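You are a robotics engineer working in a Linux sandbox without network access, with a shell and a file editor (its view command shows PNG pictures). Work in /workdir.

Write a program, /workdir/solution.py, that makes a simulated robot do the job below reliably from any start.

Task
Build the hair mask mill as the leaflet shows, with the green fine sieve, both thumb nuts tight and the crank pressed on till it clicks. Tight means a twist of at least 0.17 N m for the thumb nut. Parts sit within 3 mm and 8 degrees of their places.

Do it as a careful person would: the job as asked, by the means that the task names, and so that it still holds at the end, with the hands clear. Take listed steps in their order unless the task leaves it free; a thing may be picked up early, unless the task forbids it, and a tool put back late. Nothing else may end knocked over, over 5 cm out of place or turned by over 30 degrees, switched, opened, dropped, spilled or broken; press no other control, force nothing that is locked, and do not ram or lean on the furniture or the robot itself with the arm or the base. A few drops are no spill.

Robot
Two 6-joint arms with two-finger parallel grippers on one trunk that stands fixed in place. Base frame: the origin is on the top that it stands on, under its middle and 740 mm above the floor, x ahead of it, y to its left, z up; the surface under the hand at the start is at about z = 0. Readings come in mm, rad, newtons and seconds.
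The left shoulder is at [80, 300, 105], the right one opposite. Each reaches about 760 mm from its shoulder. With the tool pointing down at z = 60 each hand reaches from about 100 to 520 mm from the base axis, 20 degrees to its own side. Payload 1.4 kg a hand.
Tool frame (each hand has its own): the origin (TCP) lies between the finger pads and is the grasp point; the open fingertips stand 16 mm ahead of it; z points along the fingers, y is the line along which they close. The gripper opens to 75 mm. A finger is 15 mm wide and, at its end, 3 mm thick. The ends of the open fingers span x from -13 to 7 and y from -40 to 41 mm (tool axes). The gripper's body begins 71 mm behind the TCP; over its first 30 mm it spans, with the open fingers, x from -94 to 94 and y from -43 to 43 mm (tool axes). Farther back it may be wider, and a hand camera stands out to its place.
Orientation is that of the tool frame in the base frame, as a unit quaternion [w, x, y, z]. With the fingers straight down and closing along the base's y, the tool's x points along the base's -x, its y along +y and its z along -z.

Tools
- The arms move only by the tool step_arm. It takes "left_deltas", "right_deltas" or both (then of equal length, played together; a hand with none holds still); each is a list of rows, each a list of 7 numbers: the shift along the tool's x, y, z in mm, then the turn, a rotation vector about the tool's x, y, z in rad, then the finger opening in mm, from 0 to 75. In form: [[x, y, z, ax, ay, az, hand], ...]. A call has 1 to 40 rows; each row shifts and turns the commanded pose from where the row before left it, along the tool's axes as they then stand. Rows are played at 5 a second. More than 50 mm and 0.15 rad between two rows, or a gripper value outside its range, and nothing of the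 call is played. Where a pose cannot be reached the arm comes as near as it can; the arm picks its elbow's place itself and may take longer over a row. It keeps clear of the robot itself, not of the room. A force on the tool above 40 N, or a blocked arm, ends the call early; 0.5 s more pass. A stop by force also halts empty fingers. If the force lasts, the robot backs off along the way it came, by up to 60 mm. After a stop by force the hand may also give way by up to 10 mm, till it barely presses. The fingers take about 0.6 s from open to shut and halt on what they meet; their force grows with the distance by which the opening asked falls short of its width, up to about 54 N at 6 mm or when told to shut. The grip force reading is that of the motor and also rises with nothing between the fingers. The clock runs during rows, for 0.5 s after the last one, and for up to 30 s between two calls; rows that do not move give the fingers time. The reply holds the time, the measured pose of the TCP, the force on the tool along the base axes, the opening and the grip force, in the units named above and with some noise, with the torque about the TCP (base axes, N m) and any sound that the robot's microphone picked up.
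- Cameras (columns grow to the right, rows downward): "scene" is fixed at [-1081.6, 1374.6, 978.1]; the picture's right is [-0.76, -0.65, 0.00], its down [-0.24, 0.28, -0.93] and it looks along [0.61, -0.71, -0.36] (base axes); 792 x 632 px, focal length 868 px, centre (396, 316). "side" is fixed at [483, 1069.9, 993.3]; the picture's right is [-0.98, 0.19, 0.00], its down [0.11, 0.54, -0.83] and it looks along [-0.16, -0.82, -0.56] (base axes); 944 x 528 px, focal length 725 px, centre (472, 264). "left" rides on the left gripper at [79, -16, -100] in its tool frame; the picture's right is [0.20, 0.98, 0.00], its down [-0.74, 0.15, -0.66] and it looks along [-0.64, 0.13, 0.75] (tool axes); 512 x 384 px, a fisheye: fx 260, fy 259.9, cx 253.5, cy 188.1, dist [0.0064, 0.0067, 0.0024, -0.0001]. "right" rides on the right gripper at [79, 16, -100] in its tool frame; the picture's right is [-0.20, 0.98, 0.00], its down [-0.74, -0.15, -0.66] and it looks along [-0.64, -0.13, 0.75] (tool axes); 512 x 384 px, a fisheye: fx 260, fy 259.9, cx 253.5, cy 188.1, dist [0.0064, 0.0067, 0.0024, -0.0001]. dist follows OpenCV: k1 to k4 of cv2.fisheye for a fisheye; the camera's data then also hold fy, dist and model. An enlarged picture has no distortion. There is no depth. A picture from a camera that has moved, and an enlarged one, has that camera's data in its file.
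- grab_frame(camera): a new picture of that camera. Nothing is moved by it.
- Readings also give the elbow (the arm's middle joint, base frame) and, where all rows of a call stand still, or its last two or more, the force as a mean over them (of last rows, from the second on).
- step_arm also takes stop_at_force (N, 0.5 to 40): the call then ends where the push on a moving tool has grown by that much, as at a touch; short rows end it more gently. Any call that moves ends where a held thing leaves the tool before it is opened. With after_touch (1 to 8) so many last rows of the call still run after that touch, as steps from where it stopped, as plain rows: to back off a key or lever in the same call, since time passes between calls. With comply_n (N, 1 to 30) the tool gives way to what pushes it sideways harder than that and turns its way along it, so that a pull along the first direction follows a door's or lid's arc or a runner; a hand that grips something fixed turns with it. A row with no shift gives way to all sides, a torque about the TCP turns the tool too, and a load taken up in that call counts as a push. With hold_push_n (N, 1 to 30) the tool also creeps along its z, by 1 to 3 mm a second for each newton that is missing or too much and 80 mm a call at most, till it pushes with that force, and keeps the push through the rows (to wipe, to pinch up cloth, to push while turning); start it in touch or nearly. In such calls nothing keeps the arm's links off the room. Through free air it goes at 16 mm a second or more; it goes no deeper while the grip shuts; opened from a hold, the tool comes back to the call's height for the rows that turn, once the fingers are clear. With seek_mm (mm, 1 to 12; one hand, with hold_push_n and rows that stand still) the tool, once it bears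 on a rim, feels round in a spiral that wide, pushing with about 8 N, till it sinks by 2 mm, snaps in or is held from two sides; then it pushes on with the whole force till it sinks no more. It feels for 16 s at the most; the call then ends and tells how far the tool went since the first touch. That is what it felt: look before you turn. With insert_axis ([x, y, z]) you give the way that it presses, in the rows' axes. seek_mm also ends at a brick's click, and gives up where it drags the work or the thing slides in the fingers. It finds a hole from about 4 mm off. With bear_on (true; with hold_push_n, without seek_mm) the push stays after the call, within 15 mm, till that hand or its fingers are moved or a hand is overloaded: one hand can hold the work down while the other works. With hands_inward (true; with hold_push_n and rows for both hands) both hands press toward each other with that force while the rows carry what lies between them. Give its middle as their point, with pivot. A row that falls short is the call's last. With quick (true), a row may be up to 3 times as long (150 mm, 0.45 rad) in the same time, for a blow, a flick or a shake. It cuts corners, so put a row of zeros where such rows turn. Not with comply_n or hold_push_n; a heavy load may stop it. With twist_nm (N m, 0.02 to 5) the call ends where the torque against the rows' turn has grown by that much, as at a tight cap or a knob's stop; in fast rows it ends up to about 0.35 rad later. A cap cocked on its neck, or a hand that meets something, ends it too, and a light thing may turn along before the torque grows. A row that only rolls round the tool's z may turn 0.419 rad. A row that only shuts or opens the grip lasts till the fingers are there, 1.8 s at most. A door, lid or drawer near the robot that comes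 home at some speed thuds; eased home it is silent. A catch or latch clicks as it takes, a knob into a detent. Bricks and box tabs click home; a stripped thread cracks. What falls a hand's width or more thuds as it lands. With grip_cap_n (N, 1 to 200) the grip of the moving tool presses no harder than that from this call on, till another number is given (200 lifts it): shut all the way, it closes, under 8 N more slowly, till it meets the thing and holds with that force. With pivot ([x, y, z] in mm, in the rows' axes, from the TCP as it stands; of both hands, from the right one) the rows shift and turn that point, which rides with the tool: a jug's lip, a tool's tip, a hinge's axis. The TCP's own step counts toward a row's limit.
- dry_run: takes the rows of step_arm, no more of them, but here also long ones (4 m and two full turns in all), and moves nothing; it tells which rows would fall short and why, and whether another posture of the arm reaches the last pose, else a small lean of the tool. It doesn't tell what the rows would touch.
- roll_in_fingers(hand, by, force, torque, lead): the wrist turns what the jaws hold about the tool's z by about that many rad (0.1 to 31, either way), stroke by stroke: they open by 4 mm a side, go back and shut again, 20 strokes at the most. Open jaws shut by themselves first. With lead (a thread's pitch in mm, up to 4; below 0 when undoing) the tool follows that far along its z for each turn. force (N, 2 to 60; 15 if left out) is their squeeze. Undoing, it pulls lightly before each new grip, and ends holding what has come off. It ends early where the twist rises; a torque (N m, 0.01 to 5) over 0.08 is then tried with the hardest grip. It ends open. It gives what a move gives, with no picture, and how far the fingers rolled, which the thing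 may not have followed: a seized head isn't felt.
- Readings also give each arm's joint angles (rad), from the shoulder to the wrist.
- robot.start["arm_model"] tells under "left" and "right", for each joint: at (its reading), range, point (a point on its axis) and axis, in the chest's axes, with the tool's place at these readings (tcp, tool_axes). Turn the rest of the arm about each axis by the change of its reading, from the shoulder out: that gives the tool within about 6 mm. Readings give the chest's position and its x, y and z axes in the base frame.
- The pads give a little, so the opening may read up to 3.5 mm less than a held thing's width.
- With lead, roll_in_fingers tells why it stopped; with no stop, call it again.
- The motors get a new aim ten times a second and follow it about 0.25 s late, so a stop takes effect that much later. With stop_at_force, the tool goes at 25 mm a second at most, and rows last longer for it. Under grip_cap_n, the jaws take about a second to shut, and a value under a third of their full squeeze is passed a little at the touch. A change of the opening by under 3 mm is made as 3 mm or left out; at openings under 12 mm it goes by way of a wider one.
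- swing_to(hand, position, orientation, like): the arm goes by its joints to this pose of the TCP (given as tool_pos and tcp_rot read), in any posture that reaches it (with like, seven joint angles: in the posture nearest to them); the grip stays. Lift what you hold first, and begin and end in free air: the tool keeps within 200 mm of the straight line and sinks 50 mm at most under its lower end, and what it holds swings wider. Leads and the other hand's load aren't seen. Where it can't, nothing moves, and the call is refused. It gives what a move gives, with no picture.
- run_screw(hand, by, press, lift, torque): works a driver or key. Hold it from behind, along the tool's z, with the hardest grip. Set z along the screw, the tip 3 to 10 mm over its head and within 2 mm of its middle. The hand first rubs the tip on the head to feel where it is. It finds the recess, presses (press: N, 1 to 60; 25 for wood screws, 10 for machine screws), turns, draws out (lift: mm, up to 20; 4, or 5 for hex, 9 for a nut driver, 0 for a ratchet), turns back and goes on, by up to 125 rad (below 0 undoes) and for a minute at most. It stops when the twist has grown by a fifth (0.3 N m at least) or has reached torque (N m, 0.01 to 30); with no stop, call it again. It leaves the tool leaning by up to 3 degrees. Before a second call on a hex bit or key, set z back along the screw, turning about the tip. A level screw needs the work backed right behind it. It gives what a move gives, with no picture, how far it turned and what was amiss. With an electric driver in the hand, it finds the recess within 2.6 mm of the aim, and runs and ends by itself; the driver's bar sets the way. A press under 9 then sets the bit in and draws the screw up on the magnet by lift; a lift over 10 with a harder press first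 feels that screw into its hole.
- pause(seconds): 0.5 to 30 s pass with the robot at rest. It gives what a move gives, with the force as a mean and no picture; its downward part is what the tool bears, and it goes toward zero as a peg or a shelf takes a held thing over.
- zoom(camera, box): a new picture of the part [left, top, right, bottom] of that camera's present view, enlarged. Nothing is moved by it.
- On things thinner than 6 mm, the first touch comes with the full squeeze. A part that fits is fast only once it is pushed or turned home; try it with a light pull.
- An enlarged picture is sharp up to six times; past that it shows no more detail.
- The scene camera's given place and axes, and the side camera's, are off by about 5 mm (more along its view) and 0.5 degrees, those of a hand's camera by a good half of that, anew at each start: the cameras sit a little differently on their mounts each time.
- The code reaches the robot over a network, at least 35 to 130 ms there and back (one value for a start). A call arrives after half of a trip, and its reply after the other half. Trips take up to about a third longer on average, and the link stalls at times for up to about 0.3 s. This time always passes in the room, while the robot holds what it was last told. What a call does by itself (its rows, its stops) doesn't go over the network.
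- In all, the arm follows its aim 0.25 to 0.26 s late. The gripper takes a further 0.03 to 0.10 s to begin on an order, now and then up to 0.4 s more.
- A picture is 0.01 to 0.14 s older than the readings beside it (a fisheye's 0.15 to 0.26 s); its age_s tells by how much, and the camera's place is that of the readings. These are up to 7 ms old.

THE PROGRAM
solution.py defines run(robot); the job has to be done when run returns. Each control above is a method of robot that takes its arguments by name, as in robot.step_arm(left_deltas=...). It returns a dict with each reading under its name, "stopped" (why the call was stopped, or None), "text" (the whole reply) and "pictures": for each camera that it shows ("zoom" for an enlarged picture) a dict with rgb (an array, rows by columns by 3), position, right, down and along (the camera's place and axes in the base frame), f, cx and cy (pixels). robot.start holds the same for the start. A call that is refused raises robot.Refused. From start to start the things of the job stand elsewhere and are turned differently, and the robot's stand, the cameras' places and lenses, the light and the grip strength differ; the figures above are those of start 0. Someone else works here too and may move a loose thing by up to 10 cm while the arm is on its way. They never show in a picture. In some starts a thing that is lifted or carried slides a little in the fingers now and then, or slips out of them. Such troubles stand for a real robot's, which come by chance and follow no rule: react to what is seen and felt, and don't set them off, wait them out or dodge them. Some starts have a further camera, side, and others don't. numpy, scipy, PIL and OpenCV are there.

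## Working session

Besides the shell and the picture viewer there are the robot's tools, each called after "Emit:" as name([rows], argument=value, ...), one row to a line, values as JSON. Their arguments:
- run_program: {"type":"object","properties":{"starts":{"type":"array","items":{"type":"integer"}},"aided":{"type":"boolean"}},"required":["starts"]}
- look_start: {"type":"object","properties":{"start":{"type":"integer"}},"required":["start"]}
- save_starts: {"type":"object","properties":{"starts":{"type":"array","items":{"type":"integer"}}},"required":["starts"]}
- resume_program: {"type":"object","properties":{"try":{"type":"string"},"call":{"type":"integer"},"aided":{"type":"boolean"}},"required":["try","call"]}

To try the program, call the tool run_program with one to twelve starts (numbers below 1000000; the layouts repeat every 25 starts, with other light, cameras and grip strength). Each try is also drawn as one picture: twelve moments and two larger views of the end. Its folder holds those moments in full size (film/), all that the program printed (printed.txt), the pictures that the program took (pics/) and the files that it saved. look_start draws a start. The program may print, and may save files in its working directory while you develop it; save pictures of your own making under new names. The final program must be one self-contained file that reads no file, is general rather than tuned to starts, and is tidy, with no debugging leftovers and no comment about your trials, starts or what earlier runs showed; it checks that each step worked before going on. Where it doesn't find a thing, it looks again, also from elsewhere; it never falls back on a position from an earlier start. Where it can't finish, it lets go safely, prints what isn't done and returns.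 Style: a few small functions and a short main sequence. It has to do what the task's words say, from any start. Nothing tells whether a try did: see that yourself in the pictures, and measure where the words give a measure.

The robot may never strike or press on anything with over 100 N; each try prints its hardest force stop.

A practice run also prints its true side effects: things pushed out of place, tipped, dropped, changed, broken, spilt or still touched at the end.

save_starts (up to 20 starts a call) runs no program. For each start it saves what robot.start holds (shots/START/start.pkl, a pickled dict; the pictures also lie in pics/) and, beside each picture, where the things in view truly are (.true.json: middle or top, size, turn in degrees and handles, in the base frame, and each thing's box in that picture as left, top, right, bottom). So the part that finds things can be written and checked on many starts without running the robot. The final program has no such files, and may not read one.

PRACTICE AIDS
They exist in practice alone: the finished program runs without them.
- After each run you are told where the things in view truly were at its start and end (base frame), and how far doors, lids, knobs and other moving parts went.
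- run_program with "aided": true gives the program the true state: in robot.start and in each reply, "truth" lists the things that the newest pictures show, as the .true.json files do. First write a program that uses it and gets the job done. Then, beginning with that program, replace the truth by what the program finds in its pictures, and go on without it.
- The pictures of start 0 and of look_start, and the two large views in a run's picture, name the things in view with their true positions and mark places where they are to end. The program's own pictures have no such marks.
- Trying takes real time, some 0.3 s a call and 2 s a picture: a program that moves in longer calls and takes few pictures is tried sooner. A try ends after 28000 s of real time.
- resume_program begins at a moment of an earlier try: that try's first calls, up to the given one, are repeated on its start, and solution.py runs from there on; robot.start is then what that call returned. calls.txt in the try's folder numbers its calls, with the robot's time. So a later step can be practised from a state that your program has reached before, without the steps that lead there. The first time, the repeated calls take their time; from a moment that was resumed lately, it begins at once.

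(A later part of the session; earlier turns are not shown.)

```bash
cd /workdir && cat src/6_scene.py src/7_planning.py
```

```text
# ---------------------------------------------------------------- the scene

MODEL_ERROR = np.diag(spread(.1, .1, .1, .1, .1, .1) ** 2)
FAIR_FIT, GOOD_FIT = .33, .42
CELLS = np.moveaxis(np.mgrid[-20:760:10, -880:760:10, 4:480:10], 0, -1).astype(float)
ON_TABLE, ASKEW = spread(100, 100, .2, .15, .15, 20), spread(8, 8, 8, 8, 8, 8)
WORKPLACE = np.array([300., -100, 0])


class Part:
    """A part of the mill. It lies on the table, or its parent is the stand or the arm that holds it."""

    def __init__(self, kind, belief):
        self.kind, self.shape, self.belief = kind, kind.shape, belief
        self.own, self.parent, self.place, self.score = belief.add(ON_TABLE), None, None, 1.
        self.size = belief.add(np.array([.15 / min(self.shape.radius, 50)]))
        self.members, self.noise = [self], MODEL_ERROR
        self.near, self.fallen, self.searches = WORKPLACE, False, 0

    @property
    def rests(self):
        return self.kind.rests + self.kind.falls if self.fallen else self.kind.rests

    @property
    def slots(self):
        return np.r_[self.own, self.parent.slots] if self.parent else self.own

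    def pose(self, x=None):
        x = self.belief.x if x is None else x
        T = about(apply(self.place, self.kind.shape.middle), twist(x[self.own])) @ self.place
        return self.parent.pose(x) @ T if self.parent else T

    def put(self, parent, place, sigmas):
        self.parent, self.place = parent, place
        self.belief.fade(self.own, 0, sigmas)

    def hand_over(self, parent, sigmas):
        """Tie the part to another parent where it is, and allow for a little movement."""
        belief = self.belief
        T, before = belief.predict(self.pose, self.slots, belief.x)
        self.parent, self.place, belief.x[self.own] = parent, inv(parent.pose()) @ T if parent else T, 0
        after, F = belief.predict(self.pose, self.slots, belief.x)[1], np.eye(len(belief.x))
        F[self.own] += np.linalg.solve(after[:, self.own], before - after)
        belief.P = F @ belief.P @ F.T
        belief.loosen(self.own, sigmas)

    def seen_in(self, picture):
        """The part's pose in a camera's frame as a function of the corrections, and the slots that matter."""
        def model(x):
            T = inv(picture.arm.camera(x, picture.q)) @ self.pose(x)
            return shift(*apply(T, self.shape.middle) * -x[self.size]) @ T

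        return model, np.union1d(picture.arm.slots, np.r_[self.slots, self.size])

    def centre(self, T):
        return apply(T, self.shape.middle)

    def gap(self, T, U):
        return norm(apply(T - U, [[0, 0, 0], [0, 0, 20], self.shape.middle]), axis=1).max()

    def twin(self, T, reference):
        """Of the poses that look the same as T, the one nearest to the reference."""
        R = inv(T) @ reference
        angle = np.arctan2(R[1, 0] - R[0, 1], R[0, 0] + R[1, 1])
        step = 2 * np.pi / self.kind.folds if self.kind.folds else 1e-6
        return T @ turn("z", np.round(angle / step) * step)


def patches(tint):
    """The outline of each tinted patch, and how far it reaches in the directions of the compass."""
    for level in (.5, .75, 1, 1.25, 1.5):
        mask = cv2.morphologyEx((tint > level).astype(np.uint8), cv2.MORPH_CLOSE, np.ones((3, 3)))
        outlines, nesting = cv2.findContours(mask, cv2.RETR_CCOMP, cv2.CHAIN_APPROX_NONE)
        for k, outline in enumerate(outlines):
            if len(outline) > 14 and nesting[0, k, 3] < 0:
                yield (outline[:, 0] @ COMPASS.T).max(0) + .5, outline


def share_around(mask, outline):
    """How much of a band round an outline lies in a mask."""
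    inside = cv2.fillConvexPoly(np.zeros(mask.shape, np.uint8), cv2.convexHull(outline), 1)
    return mask[cv2.dilate(inside, np.ones((17, 17))) > cv2.dilate(inside, np.ones((7, 7)))].mean()


def guesses(part, picture):
    """(Quality, pose) for each way that the part on the table would explain a patch of its colour."""
    camera, ground = picture.arm.camera(part.belief.x, picture.q), picture.wood(-.25)
    tint = part.kind.tint(*picture.colours)
    ground |= part.fallen and (KIT[0].tint(*picture.colours) > .5) & (tint < .3)
    for reach, outline in patches(tint):
        pixel = reach @ COMPASS * 2 / len(COMPASS)
        ray, reach = camera[:3, :3] @ picture.ray(pixel), reach - COMPASS @ pixel
        for rest in part.rests:
            middle = apply(rest, part.shape.patch).mean(0)
            distance = (middle[2] - camera[2, 3]) / min(ray[2], -.01)
            if distance > 700 or not .3 < reach.mean() * distance / picture.focal[0] / part.shape.radius < 1.5:
                continue
            spot = camera[:3, 3] + distance * ray - [0, 0, middle[2]]
            poses = np.array([shift(*spot) @ turn("z", a) @ shift(-middle[0], -middle[1]) @ rest
                              for a in np.arange(0, 360, 6) * DEG])
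            seen = inv(camera) @ poses
            points = part.shape.patch @ seen[:, :3, :3].transpose(0, 2, 1) + seen[:, None, :3, 3]
            miss = (picture.project(points) @ COMPASS.T).max(1) - COMPASS @ pixel - reach
            off = miss @ COMPASS * 2 / len(COMPASS)
            miss -= off @ COMPASS.T
            error = np.hypot(miss.std(1), .4 * miss.mean(1)) / (.6 + .04 * reach.mean())
            lopsided = part.kind.folds == 1 or abs(rest[2, 2]) < .9
            for k in {error[:30].argmin(), 30 + error[30:].argmin()} if lopsided else [error.argmin()]:
                back = camera[:3, :3] @ picture.ray(pixel - off[k])
                move = back * distance * ray[2] / back[2] - distance * ray
                if error[k] < 2:
                    yield share_around(ground, outline) * np.exp(-.5 * error[k] ** 2), shift(*move) @ poses[k]


class Scene:
    """The arms and the parts, and what the cameras tell about them."""

    def __init__(self, robot):
        self.belief = Filter()
        self.arms = [Arm(robot, "right", -1, self.belief), Arm(robot, "left", 1, self.belief)]
        self.parts = [Part(kind, self.belief) for kind in KIT]
        self.stand, self.mill_score, self.shunned = self.parts[0], 1., []
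        self.room, self.free = np.full(CELLS.shape[:3], 99.), np.zeros(CELLS.shape[:3], bool)

    def known(self):
        lost = [part for part in self.parts if part.place is None]
        return [part for part in self.parts if part not in lost and part.parent not in lost]

    def mounted(self):
        return [part for part in self.parts if part is self.stand or part.parent is self.stand]

    def screens(self, picture, part):
        """What may hide a part in a picture, with its pose in the camera's frame."""
        x = self.belief.x
        eye, tool = inv(picture.arm.camera(x, picture.q)), picture.arm.pose(x, picture.q)
        sight = unit(apply(eye @ part.pose(), part.shape.middle))
        things = [(fingers(round(picture.width)), eye @ tool), (BODY, eye @ tool)]
        things += [(other.shape, eye @ other.pose()) for other in self.known() if other not in part.members]
        return [(shape, T) for shape, T in things
                if norm(np.cross(apply(T, shape.middle), sight)) < shape.radius + part.shape.radius]

    def fit(self, part, pictures, starts=()):
        """The best plausible fit of a part to pictures from one place, begun where it is expected and at starts."""
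        pictures[0].arm.drift(pictures[0].q)
        expected, J = self.belief.predict(*part.seen_in(pictures[0]), self.belief.x)
        S = J @ self.belief.P @ J.T + MODEL_ERROR
        stiffness, screens = np.linalg.inv(S), self.screens(pictures[0], part)

        def surprise(T, slack):
            v = untwist(inv(expected) @ T)
            return v @ np.linalg.solve(S + np.diag(slack ** 2), v)

        reach = np.clip(2 * np.sqrt(np.trace(S[:3, :3]) / 2), 1.5, min(6, part.shape.radius / 4))
        starts = [expected] + [part.twin(expected @ inv(part.pose()) @ T, expected) for T in starts]
        fits = [fit_edges(pictures, part.shape, T, expected, stiffness, screens, reach)
                for T in starts if surprise(T, spread(3, 3, 3, 3, 3, 6)) < 30]
        return max((fit for fit in fits if surprise(fit.pose, np.zeros(6)) < 40),
                   key=lambda fit: fit.score, default=Fit(expected))

    def observe(self, part, pictures, starts=(), jump=None, doubt=.06, least=FAIR_FIT):
        """Correct the belief by a part's edges, allowing for a jump if that fits clearly better. Tells whether they were seen."""
        fit = self.fit(part, pictures, starts)
        if jump is not None and fit.score < max(part.score - .05, GOOD_FIT + .03):
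            before = self.belief.P.copy()
            self.belief.loosen(part.own, jump)
            others = [shift(*step) @ part.pose() for step in np.r_[np.eye(3), -np.eye(3)] * jump[:3]]
            moved = self.fit(part, pictures, [*starts, *others])
            better = moved.score > max(fit.score + max(doubt, 1.2 / np.sqrt(moved.count)), GOOD_FIT)
            fit, self.belief.P = (moved, self.belief.P) if better else (fit, before)
        if fit.score > least:
            part.score = fit.score
            self.belief.update(*part.seen_in(pictures[0]), fit, part.noise)
        return fit.score > least

    def observe_mill(self, parts, pictures):
        """Observe the stand and parts on it as one thing, which is hard to mistake, then one by one. Tells whether it was seen."""
        mill = copy.copy(self.stand)
        mill.shape = Shape([Placed(part.shape, inv(mill.pose()) @ part.pose()) for part in parts])
        mill.members, mill.noise, mill.score = parts, 25 * MODEL_ERROR, self.mill_score
        seen, self.mill_score = self.observe(mill, pictures, jump=NUDGED), mill.score
        for part in parts if seen else ():
            self.observe(part, pictures)
        return seen

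    def sightings(self, part, picture, hints):
        """(Weight, pose) for each free place on the table where a picture seems to show a part."""
        others = [other.centre(other.pose()) for other in self.known() if other is not part and not other.parent]
        tried, found = [], []
        for quality, T in sorted([*guesses(part, picture), *hints], key=lambda guess: -guess[0]):
            free = all(norm(part.centre(T) - centre) > 12 for centre in others)
            if quality > .1 and free and all(part.gap(T, U) > 8 for U in tried):
                tried.append(T)
                part.put(None, T, ON_TABLE + ASKEW * part.fallen)
                fit = self.fit(part, [picture])
                found.append((np.sqrt(quality) * (fit.score - GOOD_FIT) * (fit.count > 25), T))
        return [(weight, T) for weight, T in found if weight > 0]

    def find(self, part, pictures):
        """Search pictures for a part on the table and take the place that they agree on most."""
        hints, near = [], max(12, .4 * part.shape.radius)
        if part.place is not None:
            centre = part.centre(part.pose())
            hints = [(.3, part.pose())] + [(.25, shift(*(centre - part.centre(rest))[:2]) @ rest) for rest in part.rests]
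        found = [self.sightings(part, picture, hints) for picture in pictures]
        ranked = [(weight + sum(max((w for w, U in some if part.gap(T, U) < near), default=0) for some in found), k, T)
                  for k, some in enumerate(found) for weight, T in some]
        part.place, part.score = None, 1.
        if ranked:
            _, first, T = max(ranked, key=lambda entry: entry[0])
            part.put(None, part.twin(T, turn("z", -90 * DEG)) if part is self.stand else T, ON_TABLE)
            for k in sorted(range(len(pictures)), key=lambda k: (k != first, not found[k])):
                self.observe(part, [pictures[k]], [U for _, U in found[k]], ASKEW if part.fallen and k == first else None)
        return bool(ranked)

    def balance(self, pictures):
        """Learn the colour that each camera sees the wood in."""
        spots = box(np.arange(100, 450, 10), np.arange(-300, 300, 10), [0])
        for arm in self.arms:
            colours = []
            for picture in (picture for picture in pictures if picture.arm is arm):
                X = apply(inv(arm.camera(self.belief.x, picture.q)), spots)
                colours += list(picture.rgb[tuple(picture.project(X[picture.shows(X)]).astype(int).T[::-1])])
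            colours = np.array(colours, float)
            arm.wood = np.median(colours[colours[:, 1] > .7 * np.percentile(colours[:, 1], 75)], 0)

    def meet_fingers(self, picture):
        """Learn how a camera sits on its hand from a picture of the open fingers."""
        arm = picture.arm

        def model(x):
            return inv(arm.mount @ twist(x[arm.errors[3]]))

        expected, J = self.belief.predict(model, arm.errors[3], self.belief.x)
        stiffness = np.linalg.inv(J @ self.belief.P @ J.T + MODEL_ERROR)
        fit = max((fit_edges([picture], fingers(round(picture.width, 1)), shift(*off) @ expected, expected, stiffness, (), 2.5)
                   for off in box((-3, 0, 3), (-3, 0, 3), (-5, 0, 5))), key=lambda fit: fit.score)
        if fit.score > .36:
            self.belief.update(model, arm.errors[3], fit, 9 * MODEL_ERROR)
        return fit.score > .36

    def carve(self, pictures):
        """Map the other things in the room: they may be wherever no camera saw past to the bare table."""
        cells, free = CELLS, self.free
        for picture in pictures:
            X = apply(inv(picture.arm.camera(self.belief.x, picture.q)), cells[:, :, :30])
            shown = picture.shows(X)
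            free[:, :, :30][shown] |= picture.table()[tuple(picture.project(X[shown]).astype(int).T[::-1])]
        footprints = np.concatenate([apply(part.pose(), part.shape.points)[:, :2] for part in self.known()])
        free[cKDTree(footprints).query(cells[:, :, 0, :2])[0] < 28] = True
        x, y, z = np.moveaxis(cells, -1, 0)
        free |= (x < 140) & (abs(y) < 400) & (z > 110) & ((abs(y) > 25) | (x > 45 - .3 * z))  # over the robot's own feet
        solid = ~np.logical_or.accumulate(free, axis=2)
        self.room = 10 * np.where(solid, 1 - distance_transform_edt(solid), distance_transform_edt(~solid))

    def clearance(self, points):
        """How far some points are from the other things in the room."""
        return map_coordinates(self.room, (points - CELLS[0, 0, 0]).T / 10, order=1, mode="nearest")
# ---------------------------------------------------------------- planning

def balls(xs, ys, zs, radius):
    return np.array([(*centre, radius) for centre in box(xs, ys, zs)], float)


LINK_BALLS = (balls([0], [0], (170, 220, 264), 42), balls((50, 100, 150, 200, 245), [0], [60], 36),
              np.r_[balls((0, 40, 74), [0], [0], 36), balls([74], [0], (45, 80), 32)])
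BODY_BALLS = np.r_[balls((-80, -55, -30, -5), (-38, -13, 13, 38), [-85], 14), balls((40, 65), (-10, 10), [-105], 15),
                   balls([92], (-16, 16), [-112], 19), balls([-44], [0], (-115, -145), 32)]
FINGER_PLANES = [block.hull.equations for block in finger_blocks(1, 0)]
RAISED, PARKED = np.array([[0, -.6, 1.95, 1.3, 0, 0], [0, -.6, 1.4, 1.4, 0, 0]])
TRUNK = [[(35, 0, 29), (-139, 0, 409)], [(0, 0, 0), (0, 0, 20)], *(box([64], (224 * s, 376 * s), [40]) for s in (1, -1))]
SHOULDER = np.eye(6)[1]
BLOCKED, DETOUR = 30, 5
HOVER = 4
HEADING_STEP = 7 * DEG
SHUN_RANGE = spread(20, 20, 20, 13, 13, 13)


def outreach(q):
    """How far ahead of the arm's upright axis the wrist ends; it cannot be steered across that axis."""
    return (links(0, q * [0, 1, 1, 1, 0, 0])[3] @ inv(FLANGE))[0, 3] - 60


def folding(side, q):
    """About how far the hand is from where the robot stops it before its mast, its feet or its own upper arm."""
    upper, _, _, tool = links(side, q)
    X = apply(tool, [*box((-79, -6), (-50, 50), [-60]), *box([-6], (-32, 32), [-9]), (87, -19 * side, -112), (-50, 0, -254)])
    rods = np.array([*TRUNK, apply(upper, [[-3, 0, 0], [-34, 0, 262]])])
    along, X = rods[:, 1] - rods[:, 0], X[:, None] - rods[:, 0]
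    share = np.clip((X * along).sum(2) / (along ** 2).sum(1), 0, 1)
    return (norm(X - share[..., None] * along, axis=2) - [42, 75, 57, 57, 68]).min()


class Space:
    """What an arm has to keep clear of while it handles a part."""

    def __init__(self, scene, arm, part=None):
        self.scene, self.arm = scene, arm
        lying = [other for other in scene.known() if other is not part and other.parent is not arm]
        self.points = np.concatenate([apply(other.pose(), other.shape.points[::2]) for other in lying] + [[[0, 0, -99]]])
        self.tree = cKDTree(self.points)
        self.partner = self.balls(scene.arms[arm is scene.arms[0]], PARKED, 40)[1]

    def balls(self, arm, q, opening):
        """The tool's pose, and balls that cover the arm down to the roots of the fingers."""
        frames = arm.frames(self.scene.belief.x, q)
        hand = np.r_[BODY_BALLS, balls((-75, -50, -25, -2), (-opening / 2 - 15, opening / 2 + 15), [-66], 12)]
        return frames[3], np.concatenate([np.c_[apply(T, B[:, :3]), B[:, 3]] for T, B in zip(frames, (*LINK_BALLS, hand))])

    def crowding(self, q, opening, width, margin, load=np.zeros((0, 3))):
        """0 where the arm, its fingers between two openings and a load have room; BLOCKED where they touch."""
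        tool, B = self.balls(self.arm, q, opening)
        X = apply(inv(tool), self.points[abs(self.points - tool[:3, 3]).max(1) < 100])
        X[:, 1] = abs(X[:, 1]) - np.clip(abs(X[:, 1]) - 1, width / 2, opening / 2)
        tips = apply(tool, np.r_[box((-6, 7), (-opening / 2 - 2, opening / 2 + 2), [FINGERTIP]), load])
        near = min((X @ E[:, :3].T + E[:, 3]).max(1).min(initial=99) for E in FINGER_PLANES)
        near = min(near, self.tree.query(tips, distance_upper_bound=50)[0].min())
        body = min((self.tree.query(B[:, :3], distance_upper_bound=90)[0] - B[:, 3]).min(), (B[:, 2] - B[:, 3]).min())
        room = min((self.scene.clearance(B[:, :3]) - B[:, 3]).min(), self.scene.clearance(tips).min())
        partner = (norm(B[:, None, :3] - self.partner[:, :3], axis=2) - B[:, 3:] - self.partner[:, 3]).min()
        fold = folding(self.arm.side, q)
        ratios = np.array([near / margin, tips[:, 2].min() / margin if margin > 10 else 1, body / (margin + 12),
                           room / (margin + 15), partner / 60, fold / 30])
        return 3 * (np.maximum(1 - ratios, 0) ** 2).sum() + 6 * (fold < 5) + BLOCKED * (min(near, body, tips[:, 2].min()) < .3)

    def route(self, goal, opening):
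        """Corners of a roomy way to some joint angles: up by the shoulder, across and down."""
        load = np.vstack([np.zeros((0, 3))] + [apply(inv(self.arm.pose()) @ part.pose(), part.shape.points[::25])
                                               for part in self.scene.known() if part.parent is self.arm])
        start, lifts = self.arm.q, (0, .15, .3, .5)
        routes = [[start - a * SHOULDER, goal - b * SHOULDER, goal] for a in lifts for b in lifts]
        routes += [[start - a * SHOULDER, np.r_[start[0], RAISED[1:4], start[4:]], np.r_[goal[0], RAISED[1:4], goal[4:]],
                    goal - a * SHOULDER, goal] for a in lifts[1:3]]

        def cost(route):
            path = [q for a, b in zip([start, *route], route) if norm(a - b) for q in between(a, b, .07)]
            return sum(.05 + self.crowding(q, opening, opening, 25, load) for q in path)

        routes = [route for route in routes if min(map(self.arm.leeway, route[1:])) > -DEG and min(map(outreach, route)) > 40]
        for route in sorted(routes, key=cost):
            if self.arm.allows(route, opening):
                return route
        raise Trouble(f"the {self.arm.name} arm finds no way")


@dataclass
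class Hold:
    """An arm holding a part at a pose, which may be that of a seat on the stand. Let go, the part takes the pose rest."""
    arm: Arm
    grip: Grip
    pose: np.ndarray
    cost: float
    rest: np.ndarray = None
    seat: np.ndarray = None


def headroom(part, pose, grip):
    """How far the tool has to rise for the fingertips to clear a part."""
    return apply(pose, part.shape.points)[:, 2].max() - apply(pose @ grip.tool, [0, 0, FINGERTIP])[2] + 15


def holds(spaces, part, pose, ways, rise=0):
    """For each (arm, grip), the best way to hold a part at a pose and to lift it all but straight by rise."""
    best, turns = {}, part.kind.folds or 24
    for arm, grip in ways:
        options = []
        for k in range(turns):
            rest = pose @ turn("z", 2 * np.pi * k / turns)
            T = rest @ grip.tilt if grip.tilt is not None and upright(rest) else rest
            q = arm.reading(T @ grip.tool)
            room = arm.leeway(q)
            if room > -3 * DEG and q[3] > 1 or room > 2 * DEG:
                room = min(room, arm.leeway(arm.reading(shift(z=rise) @ T @ grip.tool))) if rise else room
                options.append((grip.cost + 4 * max(1 - room / (12 * DEG), 0) ** 2 + .1 * norm(q[4:]) ** 2, T, rest))
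        least = BLOCKED
        for cost, T, rest in sorted(options, key=lambda option: option[0]):
            cost += sum(weight * np.exp(-.5 * norm(untwist(inv(U) @ T @ grip.tool) / SHUN_RANGE) ** 2)
                        for other, U, weight in spaces[arm].scene.shunned if other is arm)
            if cost < least:
                qs = [arm.reach(shift(z=z) @ T @ grip.tool) for z in np.linspace(0, max(headroom(part, T, grip), rise + 15), 3)]
                cost += max(BLOCKED if q is None else spaces[arm].crowding(q, grip.opening, grip.width, 6) for q in qs)
            if cost < least:
                least, best[arm, grip] = cost, Hold(arm, grip, T, cost, rest)
    return best


def leading(options, count):
    """The cheapest few holds of each arm."""
    keys = sorted(options, key=lambda key: options[key].cost)
    return {key: options[key] for arm in {arm for arm, _ in keys} for key in [k for k in keys if k[0] is arm][:count]}


def cheapest(picks, puts):
    """The best pair of holds with one arm and grip, and its cost."""
    pairs = [(picks[key].cost + puts[key].cost, picks[key], puts[key]) for key in picks if key in puts]
    return min(pairs, key=lambda pair: pair[0], default=(np.inf, None, None))


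def upright(pose):
    return pose[2, 2] > .85


def raises(grip):
    """Whether a grip on a lying part can set it upright without the hand meeting the table."""
    return grip.tilt is not None and (grip.tilt @ grip.tool)[2, 2] < -.65


def free_seats(scene, part):
    taken = [other.place[:3, 3] for other in scene.mounted() if other is not part and other.kind is part.kind]
    return [seat for seat in part.kind.seats if all(norm(seat[:3, 3] - spot) > 20 for spot in taken)]


def free_spots(space, part):
    """Places on the table with room for a part, those between it and the stand first."""
    scene = space.scene
    spots = np.array(box(np.arange(140, 520, 35), np.arange(-560, 400, 35), [4]), float)
    room = np.minimum(scene.clearance(spots), cKDTree(space.points * [1, 1, 0]).query(spots)[0]) - part.shape.radius
    way = norm(spots - part.pose()[:3, 3], axis=1) + 1.5 * norm(spots - scene.stand.pose()[:3, 3], axis=1)
    order = np.argsort(way - 6 * np.minimum(room, 60))
    return spots[order[room[order] > 18]] * [1, 1, 0]


def detour(spaces, part, picks, rest, goals, best):
    """Better a (cost, pick, put) by a stop on the table, in a rest from which one of the goal holds follows."""
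    picks, goals = leading(picks, 4), leading(goals, 4)
    least = [min(hold.cost for hold in options.values()) for options in (picks, goals)]
    for count, spot in enumerate(free_spots(next(iter(spaces.values())), part)[:80]):
        if best[0] < sum(least) + DETOUR + 1 + count / 6:
            break
        for yaw in np.arange(0, 360 / (part.kind.folds or 12) if upright(rest) else 360, 30) * DEG:
            pose = shift(*spot) @ turn("z", yaw) @ shift(*-apply(rest, part.shape.middle)[:2]) @ rest
            cost, pick, put = cheapest(picks, holds(spaces, part, pose, picks))
            if cost + DETOUR + least[1] < best[0]:
                cost += DETOUR + min(cheapest(holds(spaces, part, pose, goals), goals)[0], least[1] + BLOCKED)
                best = min(best, (cost, pick, put), key=lambda option: option[0])
    return best


def plan(scene, part):
    """How to pick a part and where to put it: on a seat, or else on the table from where it can go on. Or None."""
    spaces, pose, puts = {arm: Space(scene, arm, part) for arm in scene.arms}, part.pose(), {}
    ways, spares, tumbles = (list(itertools.product(scene.arms, grips))
                             for grips in (part.kind.grips, part.kind.spares, part.kind.tumbles))
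    picks = holds(spaces, part, pose, ways + spares if upright(pose) else tumbles)
    for seat in free_seats(scene, part):
        for key, hold in holds(spaces, part, scene.stand.pose() @ seat, ways, part.kind.mouths[0][0] + HOVER).items():
            hold.seat = seat
            puts[key] = min(hold, puts.get(key, hold), key=lambda hold: hold.cost)
    if not picks or not puts:
        return None
    raising = {key: hold for key, hold in picks.items() if upright(pose) or raises(key[1])}
    best = detour(spaces, part, raising, np.eye(4), puts, cheapest(picks, puts)) if raising else (np.inf, None, None)
    if not upright(pose):
        side = max((rest for rest in part.rests if abs(rest[2, 2]) < .9), key=lambda rest: rest[2, :3] @ pose[2, :3])
        goals = {(arm, grip): Hold(arm, grip, None, 2 * DETOUR) for arm, grip in tumbles
                 if raises(grip) and (side @ grip.tool)[2, 2] < 0}
        best = detour(spaces, part, picks, side, goals, best)
    return best[1] and best[1:]


def longest_stroke(scene, nut):
    """The hold and the headings of the longest roomy clockwise turn round a nut on its stud."""
    options = []
    for arm, grip in itertools.product(scene.arms, nut.kind.grips):
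        space, centre = Space(scene, arm, nut), nut.pose()[:3, 3]
        headings = np.arctan2(centre[1] - 300 * arm.side, centre[0] - 60) + np.arange(15, -16, -1) * HEADING_STEP
        qs = [arm.reading(shift(*centre) @ turn("z", heading) @ grip.tool) for heading in headings]
        roomy = [arm.leeway(q) > 3 * DEG and space.crowding(q, grip.opening, grip.width, 3) < 1.5 for q in qs]
        for ok, run in itertools.groupby(range(len(qs)), roomy.__getitem__):
            run = list(run)
            if ok and len(run) > 4:
                sway = np.ptp([qs[k][:3] for k in run], axis=0).sum()
                options.append((Hold(arm, grip, None, 15 * sway - len(run)), headings[run]))
    if not options:
        raise Trouble("no room to turn the thumb nut")
    return min(options, key=lambda option: option[0].cost)
```

```bash
cd /workdir && cat src/8_skills.py src/9_main.py
```

```text
# ---------------------------------------------------------------- moving and looking

VIEWS = np.array([[-.05, -.24, 1.72, 1.37, .66, .82], [.82, .1, 1.07, 1.3, .45, 1.46], [.71, -.02, 1.78, .41, .46, 1.89],
                  [-.14, -.06, 1.73, 1.24, .58, 1.93], [.42, -.36, 1.98, 1.38, .56, 1.92],
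                  [.16, -.81, 2.09, 1.08, -.49, 1.7], [.38, -.18, 1.92, 1.39, -.81, -1.7]])
FREE, EMPTY = 1e3, 2.5
NUDGED = spread(4, 4, .2, .15, .15, 6)
PITCH, NUT_OPENING = 1., 33
TIGHT, DRAG = .2, .12  # N m: the twist of a tight nut, and the least that the joints add to it
SLID = spread(2.5, 2.5, 2.5, 5, 5, 5)
PROBES = [(0, 0), (0, 0), (1.7, 0), (-1.7, 0), (0, 1.7), (0, -1.7)]


def park(scene, arm):
    if norm(arm.q - PARKED) > .1:
        arm.follow(Space(scene, arm).route(PARKED, arm.opening))


def travel(scene, arm, goal, opening=None):
    """Go through free air to some joint angles, after the other arm has made room."""
    if goal is None:
        raise Trouble(f"the {arm.name} arm cannot reach that far")
    park(scene, scene.arms[arm is scene.arms[0]])
    arm.follow(Space(scene, arm).route(goal, max(arm.opening, opening or 0)), opening)


def admissible(scene, part, hold):
    """Whether the robot would let an arm come down to a hold and stir there without meeting itself."""
    arm, tool = hold.arm, hold.pose @ hold.grip.tool
    park(scene, scene.arms[arm is scene.arms[0]])
    top, q = (arm.reach(shift(z=z) @ tool) for z in (headroom(part, hold.pose, hold.grip), 0))
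    stirs = q + 1.5 * DEG * np.r_[np.eye(6)[:4], -np.eye(6)[:4]]
    return arm.allows([*(np.r_[a[0], PARKED[1:4], a[4:]] for a in (arm.q, q)), top, *stirs], hold.grip.opening)


def choose(scene, part):
    """The best plan for a part that the robot admits, or None."""
    for _ in range(40):
        holds = plan(scene, part)
        barred = [hold for hold in holds or () if not admissible(scene, part, hold)]
        if not barred:
            return holds
        scene.shunned += [(hold.arm, hold.pose @ hold.grip.tool, 10) for hold in barred]


def views(scene):
    return [(arm, view * [-arm.side, 1, 1, 1, -arm.side, -arm.side]) for arm in scene.arms for view in VIEWS]


def survey(scene):
    """Find all parts and map the room."""
    pictures = []
    for arm in scene.arms[::-1]:
        arm.follow([arm.q - .35 * SHOULDER, RAISED])
        scene.meet_fingers(arm.zoom([150, 110, 370, 260]))
    for arm in scene.arms:
        for view in (view for other, view in views(scene) if other is arm):
            arm.follow([view], 0)
            pictures.append(arm.picture())
        arm.follow([PARKED])
    scene.balance(pictures)
    for part in scene.parts:
        scene.find(part, pictures)
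    scene.carve(pictures)


def lookouts(scene, place, count):
    """Roomy viewpoints that show a place on the table well, each from another side."""
    options, chosen = [], []
    for arm in scene.arms:
        space = Space(scene, arm)
        for view, swing, mirror in itertools.product(VIEWS, (-.8, -.4, 0, .4), (1, -1)):
            q = view * [-arm.side, 1, 1, 1, mirror, mirror] + [swing * arm.side, 0, 0, 0, 0, 0]
            camera = arm.camera(scene.belief.x, q)
            X = apply(inv(camera), place)
            if space.crowding(q, 0, 0, 25) < .3:
                remoteness = norm(X) * (1 + 4 * norm(unit(X) - unit(np.array([0, -.3, 1]))) ** 2)
                options.append((remoteness + 100 * (norm(arm.q - PARKED) < .1), unit(camera[:3, 3] - place), arm, q))
    for _ in options[:count]:
        chosen.append(min(options, key=lambda new: new[0] + sum(600 * np.exp(-norm(new[1] - old[1]) ** 2 / .15) for old in chosen)))
    return [option[2:] for option in chosen]


def search(scene, part):
    """Look for a part round where it was, then all over the table. A part that is hard to find is looked at longer."""
    pictures, counts = [], (2, 4, 7, 14, 21)[min(part.searches, 3):]
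    part.searches += 1
    for arm, view in lookouts(scene, part.near, 7) + views(scene):
        travel(scene, arm, view, 0)
        pictures.append(arm.picture())
        if len(pictures) in counts and scene.find(part, pictures):
            return scene.carve(pictures)
    part.fallen = part is not scene.stand
    raise Trouble(f"the {part.kind.name} was not found")


def look(arm, part, *more):
    """A plain picture, and one enlarged round a part and some more points."""
    return [arm.picture(), arm.picture(np.vstack([apply(part.pose(), part.shape.points), *more]))]


def spot(scene, arm, part):
    """Look closely at a part that is to be picked up, and give up if it is not where it was."""
    before, pictures = part.pose(), look(arm, part)
    if part.fallen or len(part.rests) > 1 or not scene.observe(part, pictures, jump=NUDGED):
        scene.find(part, pictures)
    if part.place is None or part.gap(part.pose(), before) > 15:
        raise Trouble(f"the {part.kind.name} is not where it was")


# ---------------------------------------------------------------- handling

def gripping(part, hold, rise=0.):
    """The tool's pose for a hold on a part where it is now, or straight over it."""
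    return shift(z=rise) @ part.twin(part.pose(), hold.pose) @ hold.grip.tool


def grasp(scene, part, hold):
    """Sink the open fingers round a part and shut them."""
    arm, grip = hold.arm, hold.grip
    arm.glide(gripping(part, hold))
    arm.settle(gripping(part, hold), [0, 0, FINGERTIP - 4], np.array([1, 1, 1, 25, 25, 25]), 1.5)
    arm.grip(0, grip_cap_n=part.kind.squeeze)
    if not -4.5 < arm.width - grip.width < 2.5:
        raise Trouble(f"the fingers missed the {part.kind.name}")
    held, arm.sounds = inv(part.pose()) @ gripping(part, hold), []
    part.hand_over(arm, spread(.7, 2, .7, 2, 2, 2))
    scene.belief.insist(lambda x: inv(arm.pose(x)) @ part.pose(x) @ held, part.slots, spread(FREE, .3, FREE, .7, FREE, .7))


def pick(scene, part, hold):
    """Take a part from the table."""
    arm, rise = hold.arm, headroom(part, hold.pose, hold.grip)
    travel(scene, arm, arm.reach(gripping(part, hold, rise)), hold.grip.opening)
    spot(scene, arm, part)
    arm.glide(gripping(part, hold, rise - 5), gripping(part, hold, 6))
    if not scene.observe(part, look(arm, part), jump=NUDGED):
        raise Trouble(f"the {part.kind.name} is no longer between the fingers")
    grasp(scene, part, hold)
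    arm.rise(20)
    watch(scene, part, look(arm, part))
    draw_clear(scene, part)


def draw_clear(scene, part):
    """Draw a held part out sideways if it is under or right beside the mill."""
    mill = np.concatenate([apply(other.pose(), other.shape.points) for other in scene.mounted()])
    above, points = cKDTree(mill[mill[:, 2] > 30, :2]), apply(part.pose(), part.shape.points[::5])[:, :2]
    steps = [length * way for length in (0, 15, 30, 45, 60) for way in COMPASS]
    step = max(steps, key=lambda step: min(above.query(points + step)[0].min(), 18) - .1 * norm(step))
    if step.any():
        part.parent.glide(shift(*step) @ part.parent.pose())


def watch(scene, part, pictures):
    """See how a part sits in the fingers."""
    if part.parent.width < EMPTY:
        raise Trouble(f"the {part.kind.name} has slipped out of the fingers")
    scene.belief.loosen(part.own, spread(.15, .05, .15, .1, .4, .1))
    scene.observe(part, pictures, jump=SLID) or scene.observe(part, pictures, jump=3 * SLID)


def watch_stand(scene, pictures):
    """See where the stand is, by itself and by what is on it."""
    if not scene.observe_mill(scene.mounted(), pictures):
        scene.find(scene.stand, pictures)
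        raise Trouble("the stand is not where it was")


def reconsider(scene):
    """Allow for the parts on the stand having settled a little differently since they were last seen."""
    for part in scene.mounted()[1:]:
        scene.belief.fade(part.own, .7, spread(.8, .8, .4 + .2 * part.kind.proud, .6, .6, 3 if part.kind.folds in (0, 3) else .6))


def carrying(part, pose):
    """The tool's pose that brings a held part to a pose."""
    return pose @ inv(part.pose()) @ part.parent.pose()


def let_go(part, hold, parent, sigmas):
    """Open the fingers and rise clear of the part."""
    arm = hold.arm
    arm.grip(hold.grip.opening)
    part.hand_over(parent, sigmas)
    arm.rise(headroom(part, hold.pose, hold.grip))


def set_down(scene, part, hold):
    """Put a held part on the table."""
    arm = hold.arm
    pose = matching(part, hold.pose, hold)
    travel(scene, arm, arm.reach(carrying(part, shift(z=25) @ pose)))
    watch(scene, part, look(arm, part))
    arm.glide(carrying(part, shift(z=-2) @ pose))
    let_go(part, hold, None, NUDGED)
    part.put(None, shift(*(part.pose() - hold.pose)[:2, 3]) @ hold.rest, ON_TABLE)


def matching(part, pose, hold):
    """Of the poses that look the same as a pose, the one that has the tool as planned."""
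    return part.twin(pose, hold.pose @ hold.grip.tool @ inv(hold.arm.pose()) @ part.pose())


def line_up(scene, part, hold, mouth, guide, tolerance, probe):
    """Bring a held part just over a mouth, so that the shoulder alone can sink it in. Gives that way down."""
    arm, stand = hold.arm, scene.stand
    for attempt in range(6):
        pictures = look(arm, part, apply(over_seat(scene, part, hold, mouth), part.shape.points))
        watch(scene, part, pictures)
        watch_stand(scene, pictures)
        pose = over_seat(scene, part, hold, mouth)
        if guide is not stand:
            axis = guide.pose()
            pose[:2, 3] = apply(axis, [0, 0, pose[2, 3] - axis[2, 3]])[:2]
        q, nose = arm.reach(carrying(part, shift(*probe) @ pose)), (inv(arm.pose()) @ part.pose())[:3, 3]
        if q is None:
            raise Trouble(f"the {part.kind.name} cannot be brought to its seat")
        down = SHOULDER / norm(pose[:2, 3] - arm.frames(scene.belief.x, q)[0, :2, 3])
        goal = arm.pose(None, q - HOVER * down)
        weights = np.array([1, 1, .3, 12, 12, {0: 5, 2: 50}.get(part.kind.folds, 15)])
        if arm.miss(goal, nose, weights) < tolerance * (1.3 + .15 * attempt):
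            break
        if arm.miss(goal, nose, weights) > 3:
            arm.glide(goal)
        arm.settle(goal, nose, weights, tolerance)
    return down


def over_seat(scene, part, hold, rise):
    """A held part's pose at a height over its seat."""
    return matching(part, scene.stand.pose() @ shift(z=rise) @ hold.seat, hold)


def height(scene, part, seat):
    """How far a part is above its seat."""
    return (inv(scene.stand.pose() @ seat) @ part.pose())[2, 3]


def thread(scene, part, hold, mouth, guide, tolerance):
    """Lower a held part through a mouth; where it catches on the rim, lift it and try anew, then a little aside."""
    arm, depth = hold.arm, min(mouth - part.kind.proud + 1, 8)
    for probe in PROBES:
        down = line_up(scene, part, hold, mouth, guide, tolerance, probe)
        goal = arm.q + down * (height(scene, part, hold.seat) - mouth + depth)
        arm.follow([goal], speed=.02, learn=False)
        if (goal - arm.q) @ SHOULDER > .3 * DEG:
            arm.nudge((goal - arm.q) * SHOULDER)
        pictures = look(arm, part)
        watch(scene, part, pictures)
        watch_stand(scene, pictures)
        if height(scene, part, hold.seat) < mouth - 2.5:
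            return
        arm.follow([arm.q - down * (HOVER + 2)], learn=False)
    raise Trouble(f"the {part.kind.name} does not go on")


def fit_on(scene, part, hold):
    """Bring a held part over the stand and in through its mouths."""
    arm, entry = hold.arm, max(part.kind.mouths[0][0], 125 - hold.seat[2, 3]) + 15
    travel(scene, arm, arm.reach(carrying(part, over_seat(scene, part, hold, entry))))
    reconsider(scene)
    pictures = look(arm, part, apply(scene.stand.pose(), box((-POST_X, POST_X), [0], [STUD_TOP])))
    watch(scene, part, pictures)
    watch_stand(scene, pictures)
    for mouth, name, tolerance in part.kind.mouths:
        arm.glide(carrying(part, over_seat(scene, part, hold, mouth + HOVER + 2)))
        thread(scene, part, hold, mouth, next(other for other in scene.parts if other.kind.name == name), tolerance)


def lower_home(scene, part, hold):
    """Lower a part that is on its guide the rest of the way, and let it go."""
    arm = hold.arm

    def left():
        return height(scene, part, hold.seat) - part.kind.proud

    if left() > 1:
        pose = over_seat(scene, part, hold, 0)
        pose[:3, 3] = part.pose()[:3, 3] - [0, 0, left() + 1]
        arm.glide(carrying(part, pose), speed=.03, learn=False)
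    if part.kind.snaps:
        return press_home(scene, part, hold)
    if left() > 4:
        arm.press(6)
    if left() > 4:
        raise Trouble(f"the {part.kind.name} does not go down")
    let_go(part, hold, scene.stand, NUDGED)
    if not seated(scene, arm, part, hold.seat):
        raise Trouble(f"the {part.kind.name} does not sit on its seat")


def press_home(scene, part, hold):
    """Press a held part on, harder and harder, until it clicks, and let it go."""
    for force in (7, 13, 18, 23, 28, 32):
        hold.arm.press(force)
        if any("snap" in sound or "click" in sound for sound in hold.arm.sounds):
            let_go(part, hold, scene.stand, NUDGED)
            if not seated(scene, hold.arm, part, hold.seat):
                print(f"The {part.kind.name} has clicked, but was not seen to sit straight.")
            return
    hold.arm.relax()
    raise Trouble(f"the {part.kind.name} does not click")


def seated(scene, arm, part, seat):
    """Look whether a part sits on its seat, or as far above it as it goes by itself."""
    proud = part.kind.proud
    place = part.twin(shift(z=proud) @ seat, inv(scene.stand.pose()) @ part.pose())
    part.put(scene.stand, place, spread(1.1, 1.1, .3 + .2 * proud, .6, .6, 3))
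    scene.belief.loosen(scene.stand.own, spread(.7, .7, 0, 0, 0, .5))
    pictures = look(arm, part)
    scene.observe_mill([other for other in scene.mounted() if other is not part], pictures)
    seen = scene.observe(part, pictures, jump=SLID, doubt=.12, least=part.kind.faintest)
    off = untwist(inv(part.twin(scene.stand.pose() @ place, part.pose())) @ part.pose())
    return seen and off[2] < 2 and norm(off[3:]) < (7 + proud) * DEG


def stroke(arm, path, firm):
    """Turn a nut along a path; with a firm grip, feel its twist as it goes. Tells how often it was that of a tight nut."""
    drag = max(-arm.torque, DRAG)
    arm.grip(0, grip_cap_n=48 if firm else 22)
    if abs(arm.width - THUMB_NUT.grips[0].width) > 2:
        raise Trouble("the fingers missed the thumb nut")
    felt, leg = 0, 2 if firm else len(path)
    for k in range(1, len(path), leg):
        arm.follow(path[k:k + leg], ease=.05 if firm else .1, learn=False)
        felt += firm and arm.torque > drag + TIGHT
        if felt > 1:
            break
    arm.grip(NUT_OPENING)
    return felt


def tighten(scene, nut, seat, hold, headings):
    """Run a nut down its stud, stroke by stroke, until it sits on the bar and resists a firm twist."""
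    arm, drop = hold.arm, PITCH * np.ptp(headings) / (2 * np.pi)

    def tool(heading, rise=0.):
        return shift(*nut.pose()[:3, 3]) @ shift(z=rise) @ turn("z", heading) @ hold.grip.tool

    def measure():
        scene.belief.loosen(nut.own, spread(.05, .05, .2, .1, .1, 0))
        watch_stand(scene, look(arm, nut))
        return height(scene, nut, seat)

    travel(scene, arm, arm.reach(tool(headings[0], 26)), NUT_OPENING)
    left = min(measure(), nut.kind.proud)
    arm.glide(tool(headings[0], 20), tool(headings[0]))
    for count in range(int(2 * nut.kind.proud / drop)):
        seen = measure()
        arm.settle(tool(headings[0]), [0, 0, FINGERTIP - 4], np.array([1, 1, .7, 10, 10, 2]), 1.5)
        path = [arm.reading(tool(a, z - .3)) for a, z in zip(headings, np.linspace(0, -drop, len(headings)))]
        if stroke(arm, path, left - count * drop < drop + .3 and seen < drop + 1.3) > 1:
            return
        nut.place = shift(z=-np.clip(seen, 0, drop)) @ nut.place
        arm.follow([arm.reading(tool(a)) for a in headings[::-1]], ease=.04)
    raise Trouble("the thumb nut does not get tight")
# ---------------------------------------------------------------- the job

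def retry(step, *arguments):
    """Carry out a step, up to three times."""
    for left in (2, 1, 0):
        try:
            return step(*arguments)
        except Trouble as trouble:
            if not left:
                raise
            print(f"Trying again: {trouble}.")


def recover(scene, part, first, second):
    """After a mishap, get the part back to where it was picked, or note that it is lost, and free the hand."""
    arm = first.arm
    if part.parent is scene.stand:
        with contextlib.suppress(Trouble):
            grasp(scene, part, second)
    if part.parent is arm:
        arm.grip(0)
    if part.parent is arm and arm.width > EMPTY:
        arm.rise(45)
        return set_down(scene, part, first)
    if part.parent is not None:
        part.near, part.fallen, part.parent, part.place = arm.pose()[:3, 3] * [1, 1, 0], True, None, None
    with contextlib.suppress(Trouble):
        arm.grip(first.grip.opening)
        arm.rise(45)


def move(scene, part, first, second):
    """Pick a part and put it on a seat or on the table. Tells whether it sits on a seat."""
    hold = first
    try:
        pick(scene, part, first)
        hold = second
        if second.seat is None:
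            set_down(scene, part, second)
        else:
            fit_on(scene, part, second)
            lower_home(scene, part, second)
        return second.seat is not None
    except Trouble as trouble:
        print(f"Trying again: {trouble}.")
        if hold.arm.width > EMPTY or part.parent is None:
            scene.shunned.append((hold.arm, hold.pose @ hold.grip.tool, 8))
        retry(recover, scene, part, first, second)
        return False


def mount(scene, part):
    """Bring a part to a seat on the stand, if need be by way of other places on the table. Gives the seat."""
    for _ in range(12):
        for thing in (scene.stand, part):
            if thing.place is None:
                retry(search, scene, thing)
            thing.near = thing.pose()[:3, 3]
        holds = choose(scene, part)
        if holds is None:
            part.place = None
        elif move(scene, part, *holds):
            return holds[1].seat
    raise Trouble(f"the {part.kind.name} could not be fitted")


def fasten(scene, nut, seat):
    """Tighten a nut; after a mishap the hand comes off it again."""
    if scene.stand.place is None:
        search(scene, scene.stand)
    hold, headings = longest_stroke(scene, nut)
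    try:
        tighten(scene, nut, seat, hold, headings)
    finally:
        hold.arm.grip(NUT_OPENING)
        hold.arm.rise(26)


def withdraw(scene, arm):
    """Put down what a hand still holds, and park it."""
    for part in scene.known():
        if part.parent is arm:
            with contextlib.suppress(Trouble):
                arm.glide(shift(z=-apply(part.pose(), part.shape.points)[:, 2].min()) @ arm.pose(), stop_at_force=15)
            arm.grip(arm.width + 15)
            part.hand_over(None, NUDGED)
            arm.rise(60)
    park(scene, arm)


def run(robot):
    scene = Scene(robot)
    todo = scene.parts[1:]
    try:
        retry(survey, scene)
        while todo:
            seat = mount(scene, todo[0])
            if todo[0].kind is THUMB_NUT:
                retry(fasten, scene, todo[0], seat)
            todo.pop(0)
    except (Trouble, robot.Refused) as trouble:
        print(f"Stopped: {trouble}.")
    for arm in scene.arms:
        with contextlib.suppress(Trouble):
            retry(withdraw, scene, arm)
    print(f"Not done: {', '.join(part.kind.name for part in todo)}." if todo else "The mill is built.")
```

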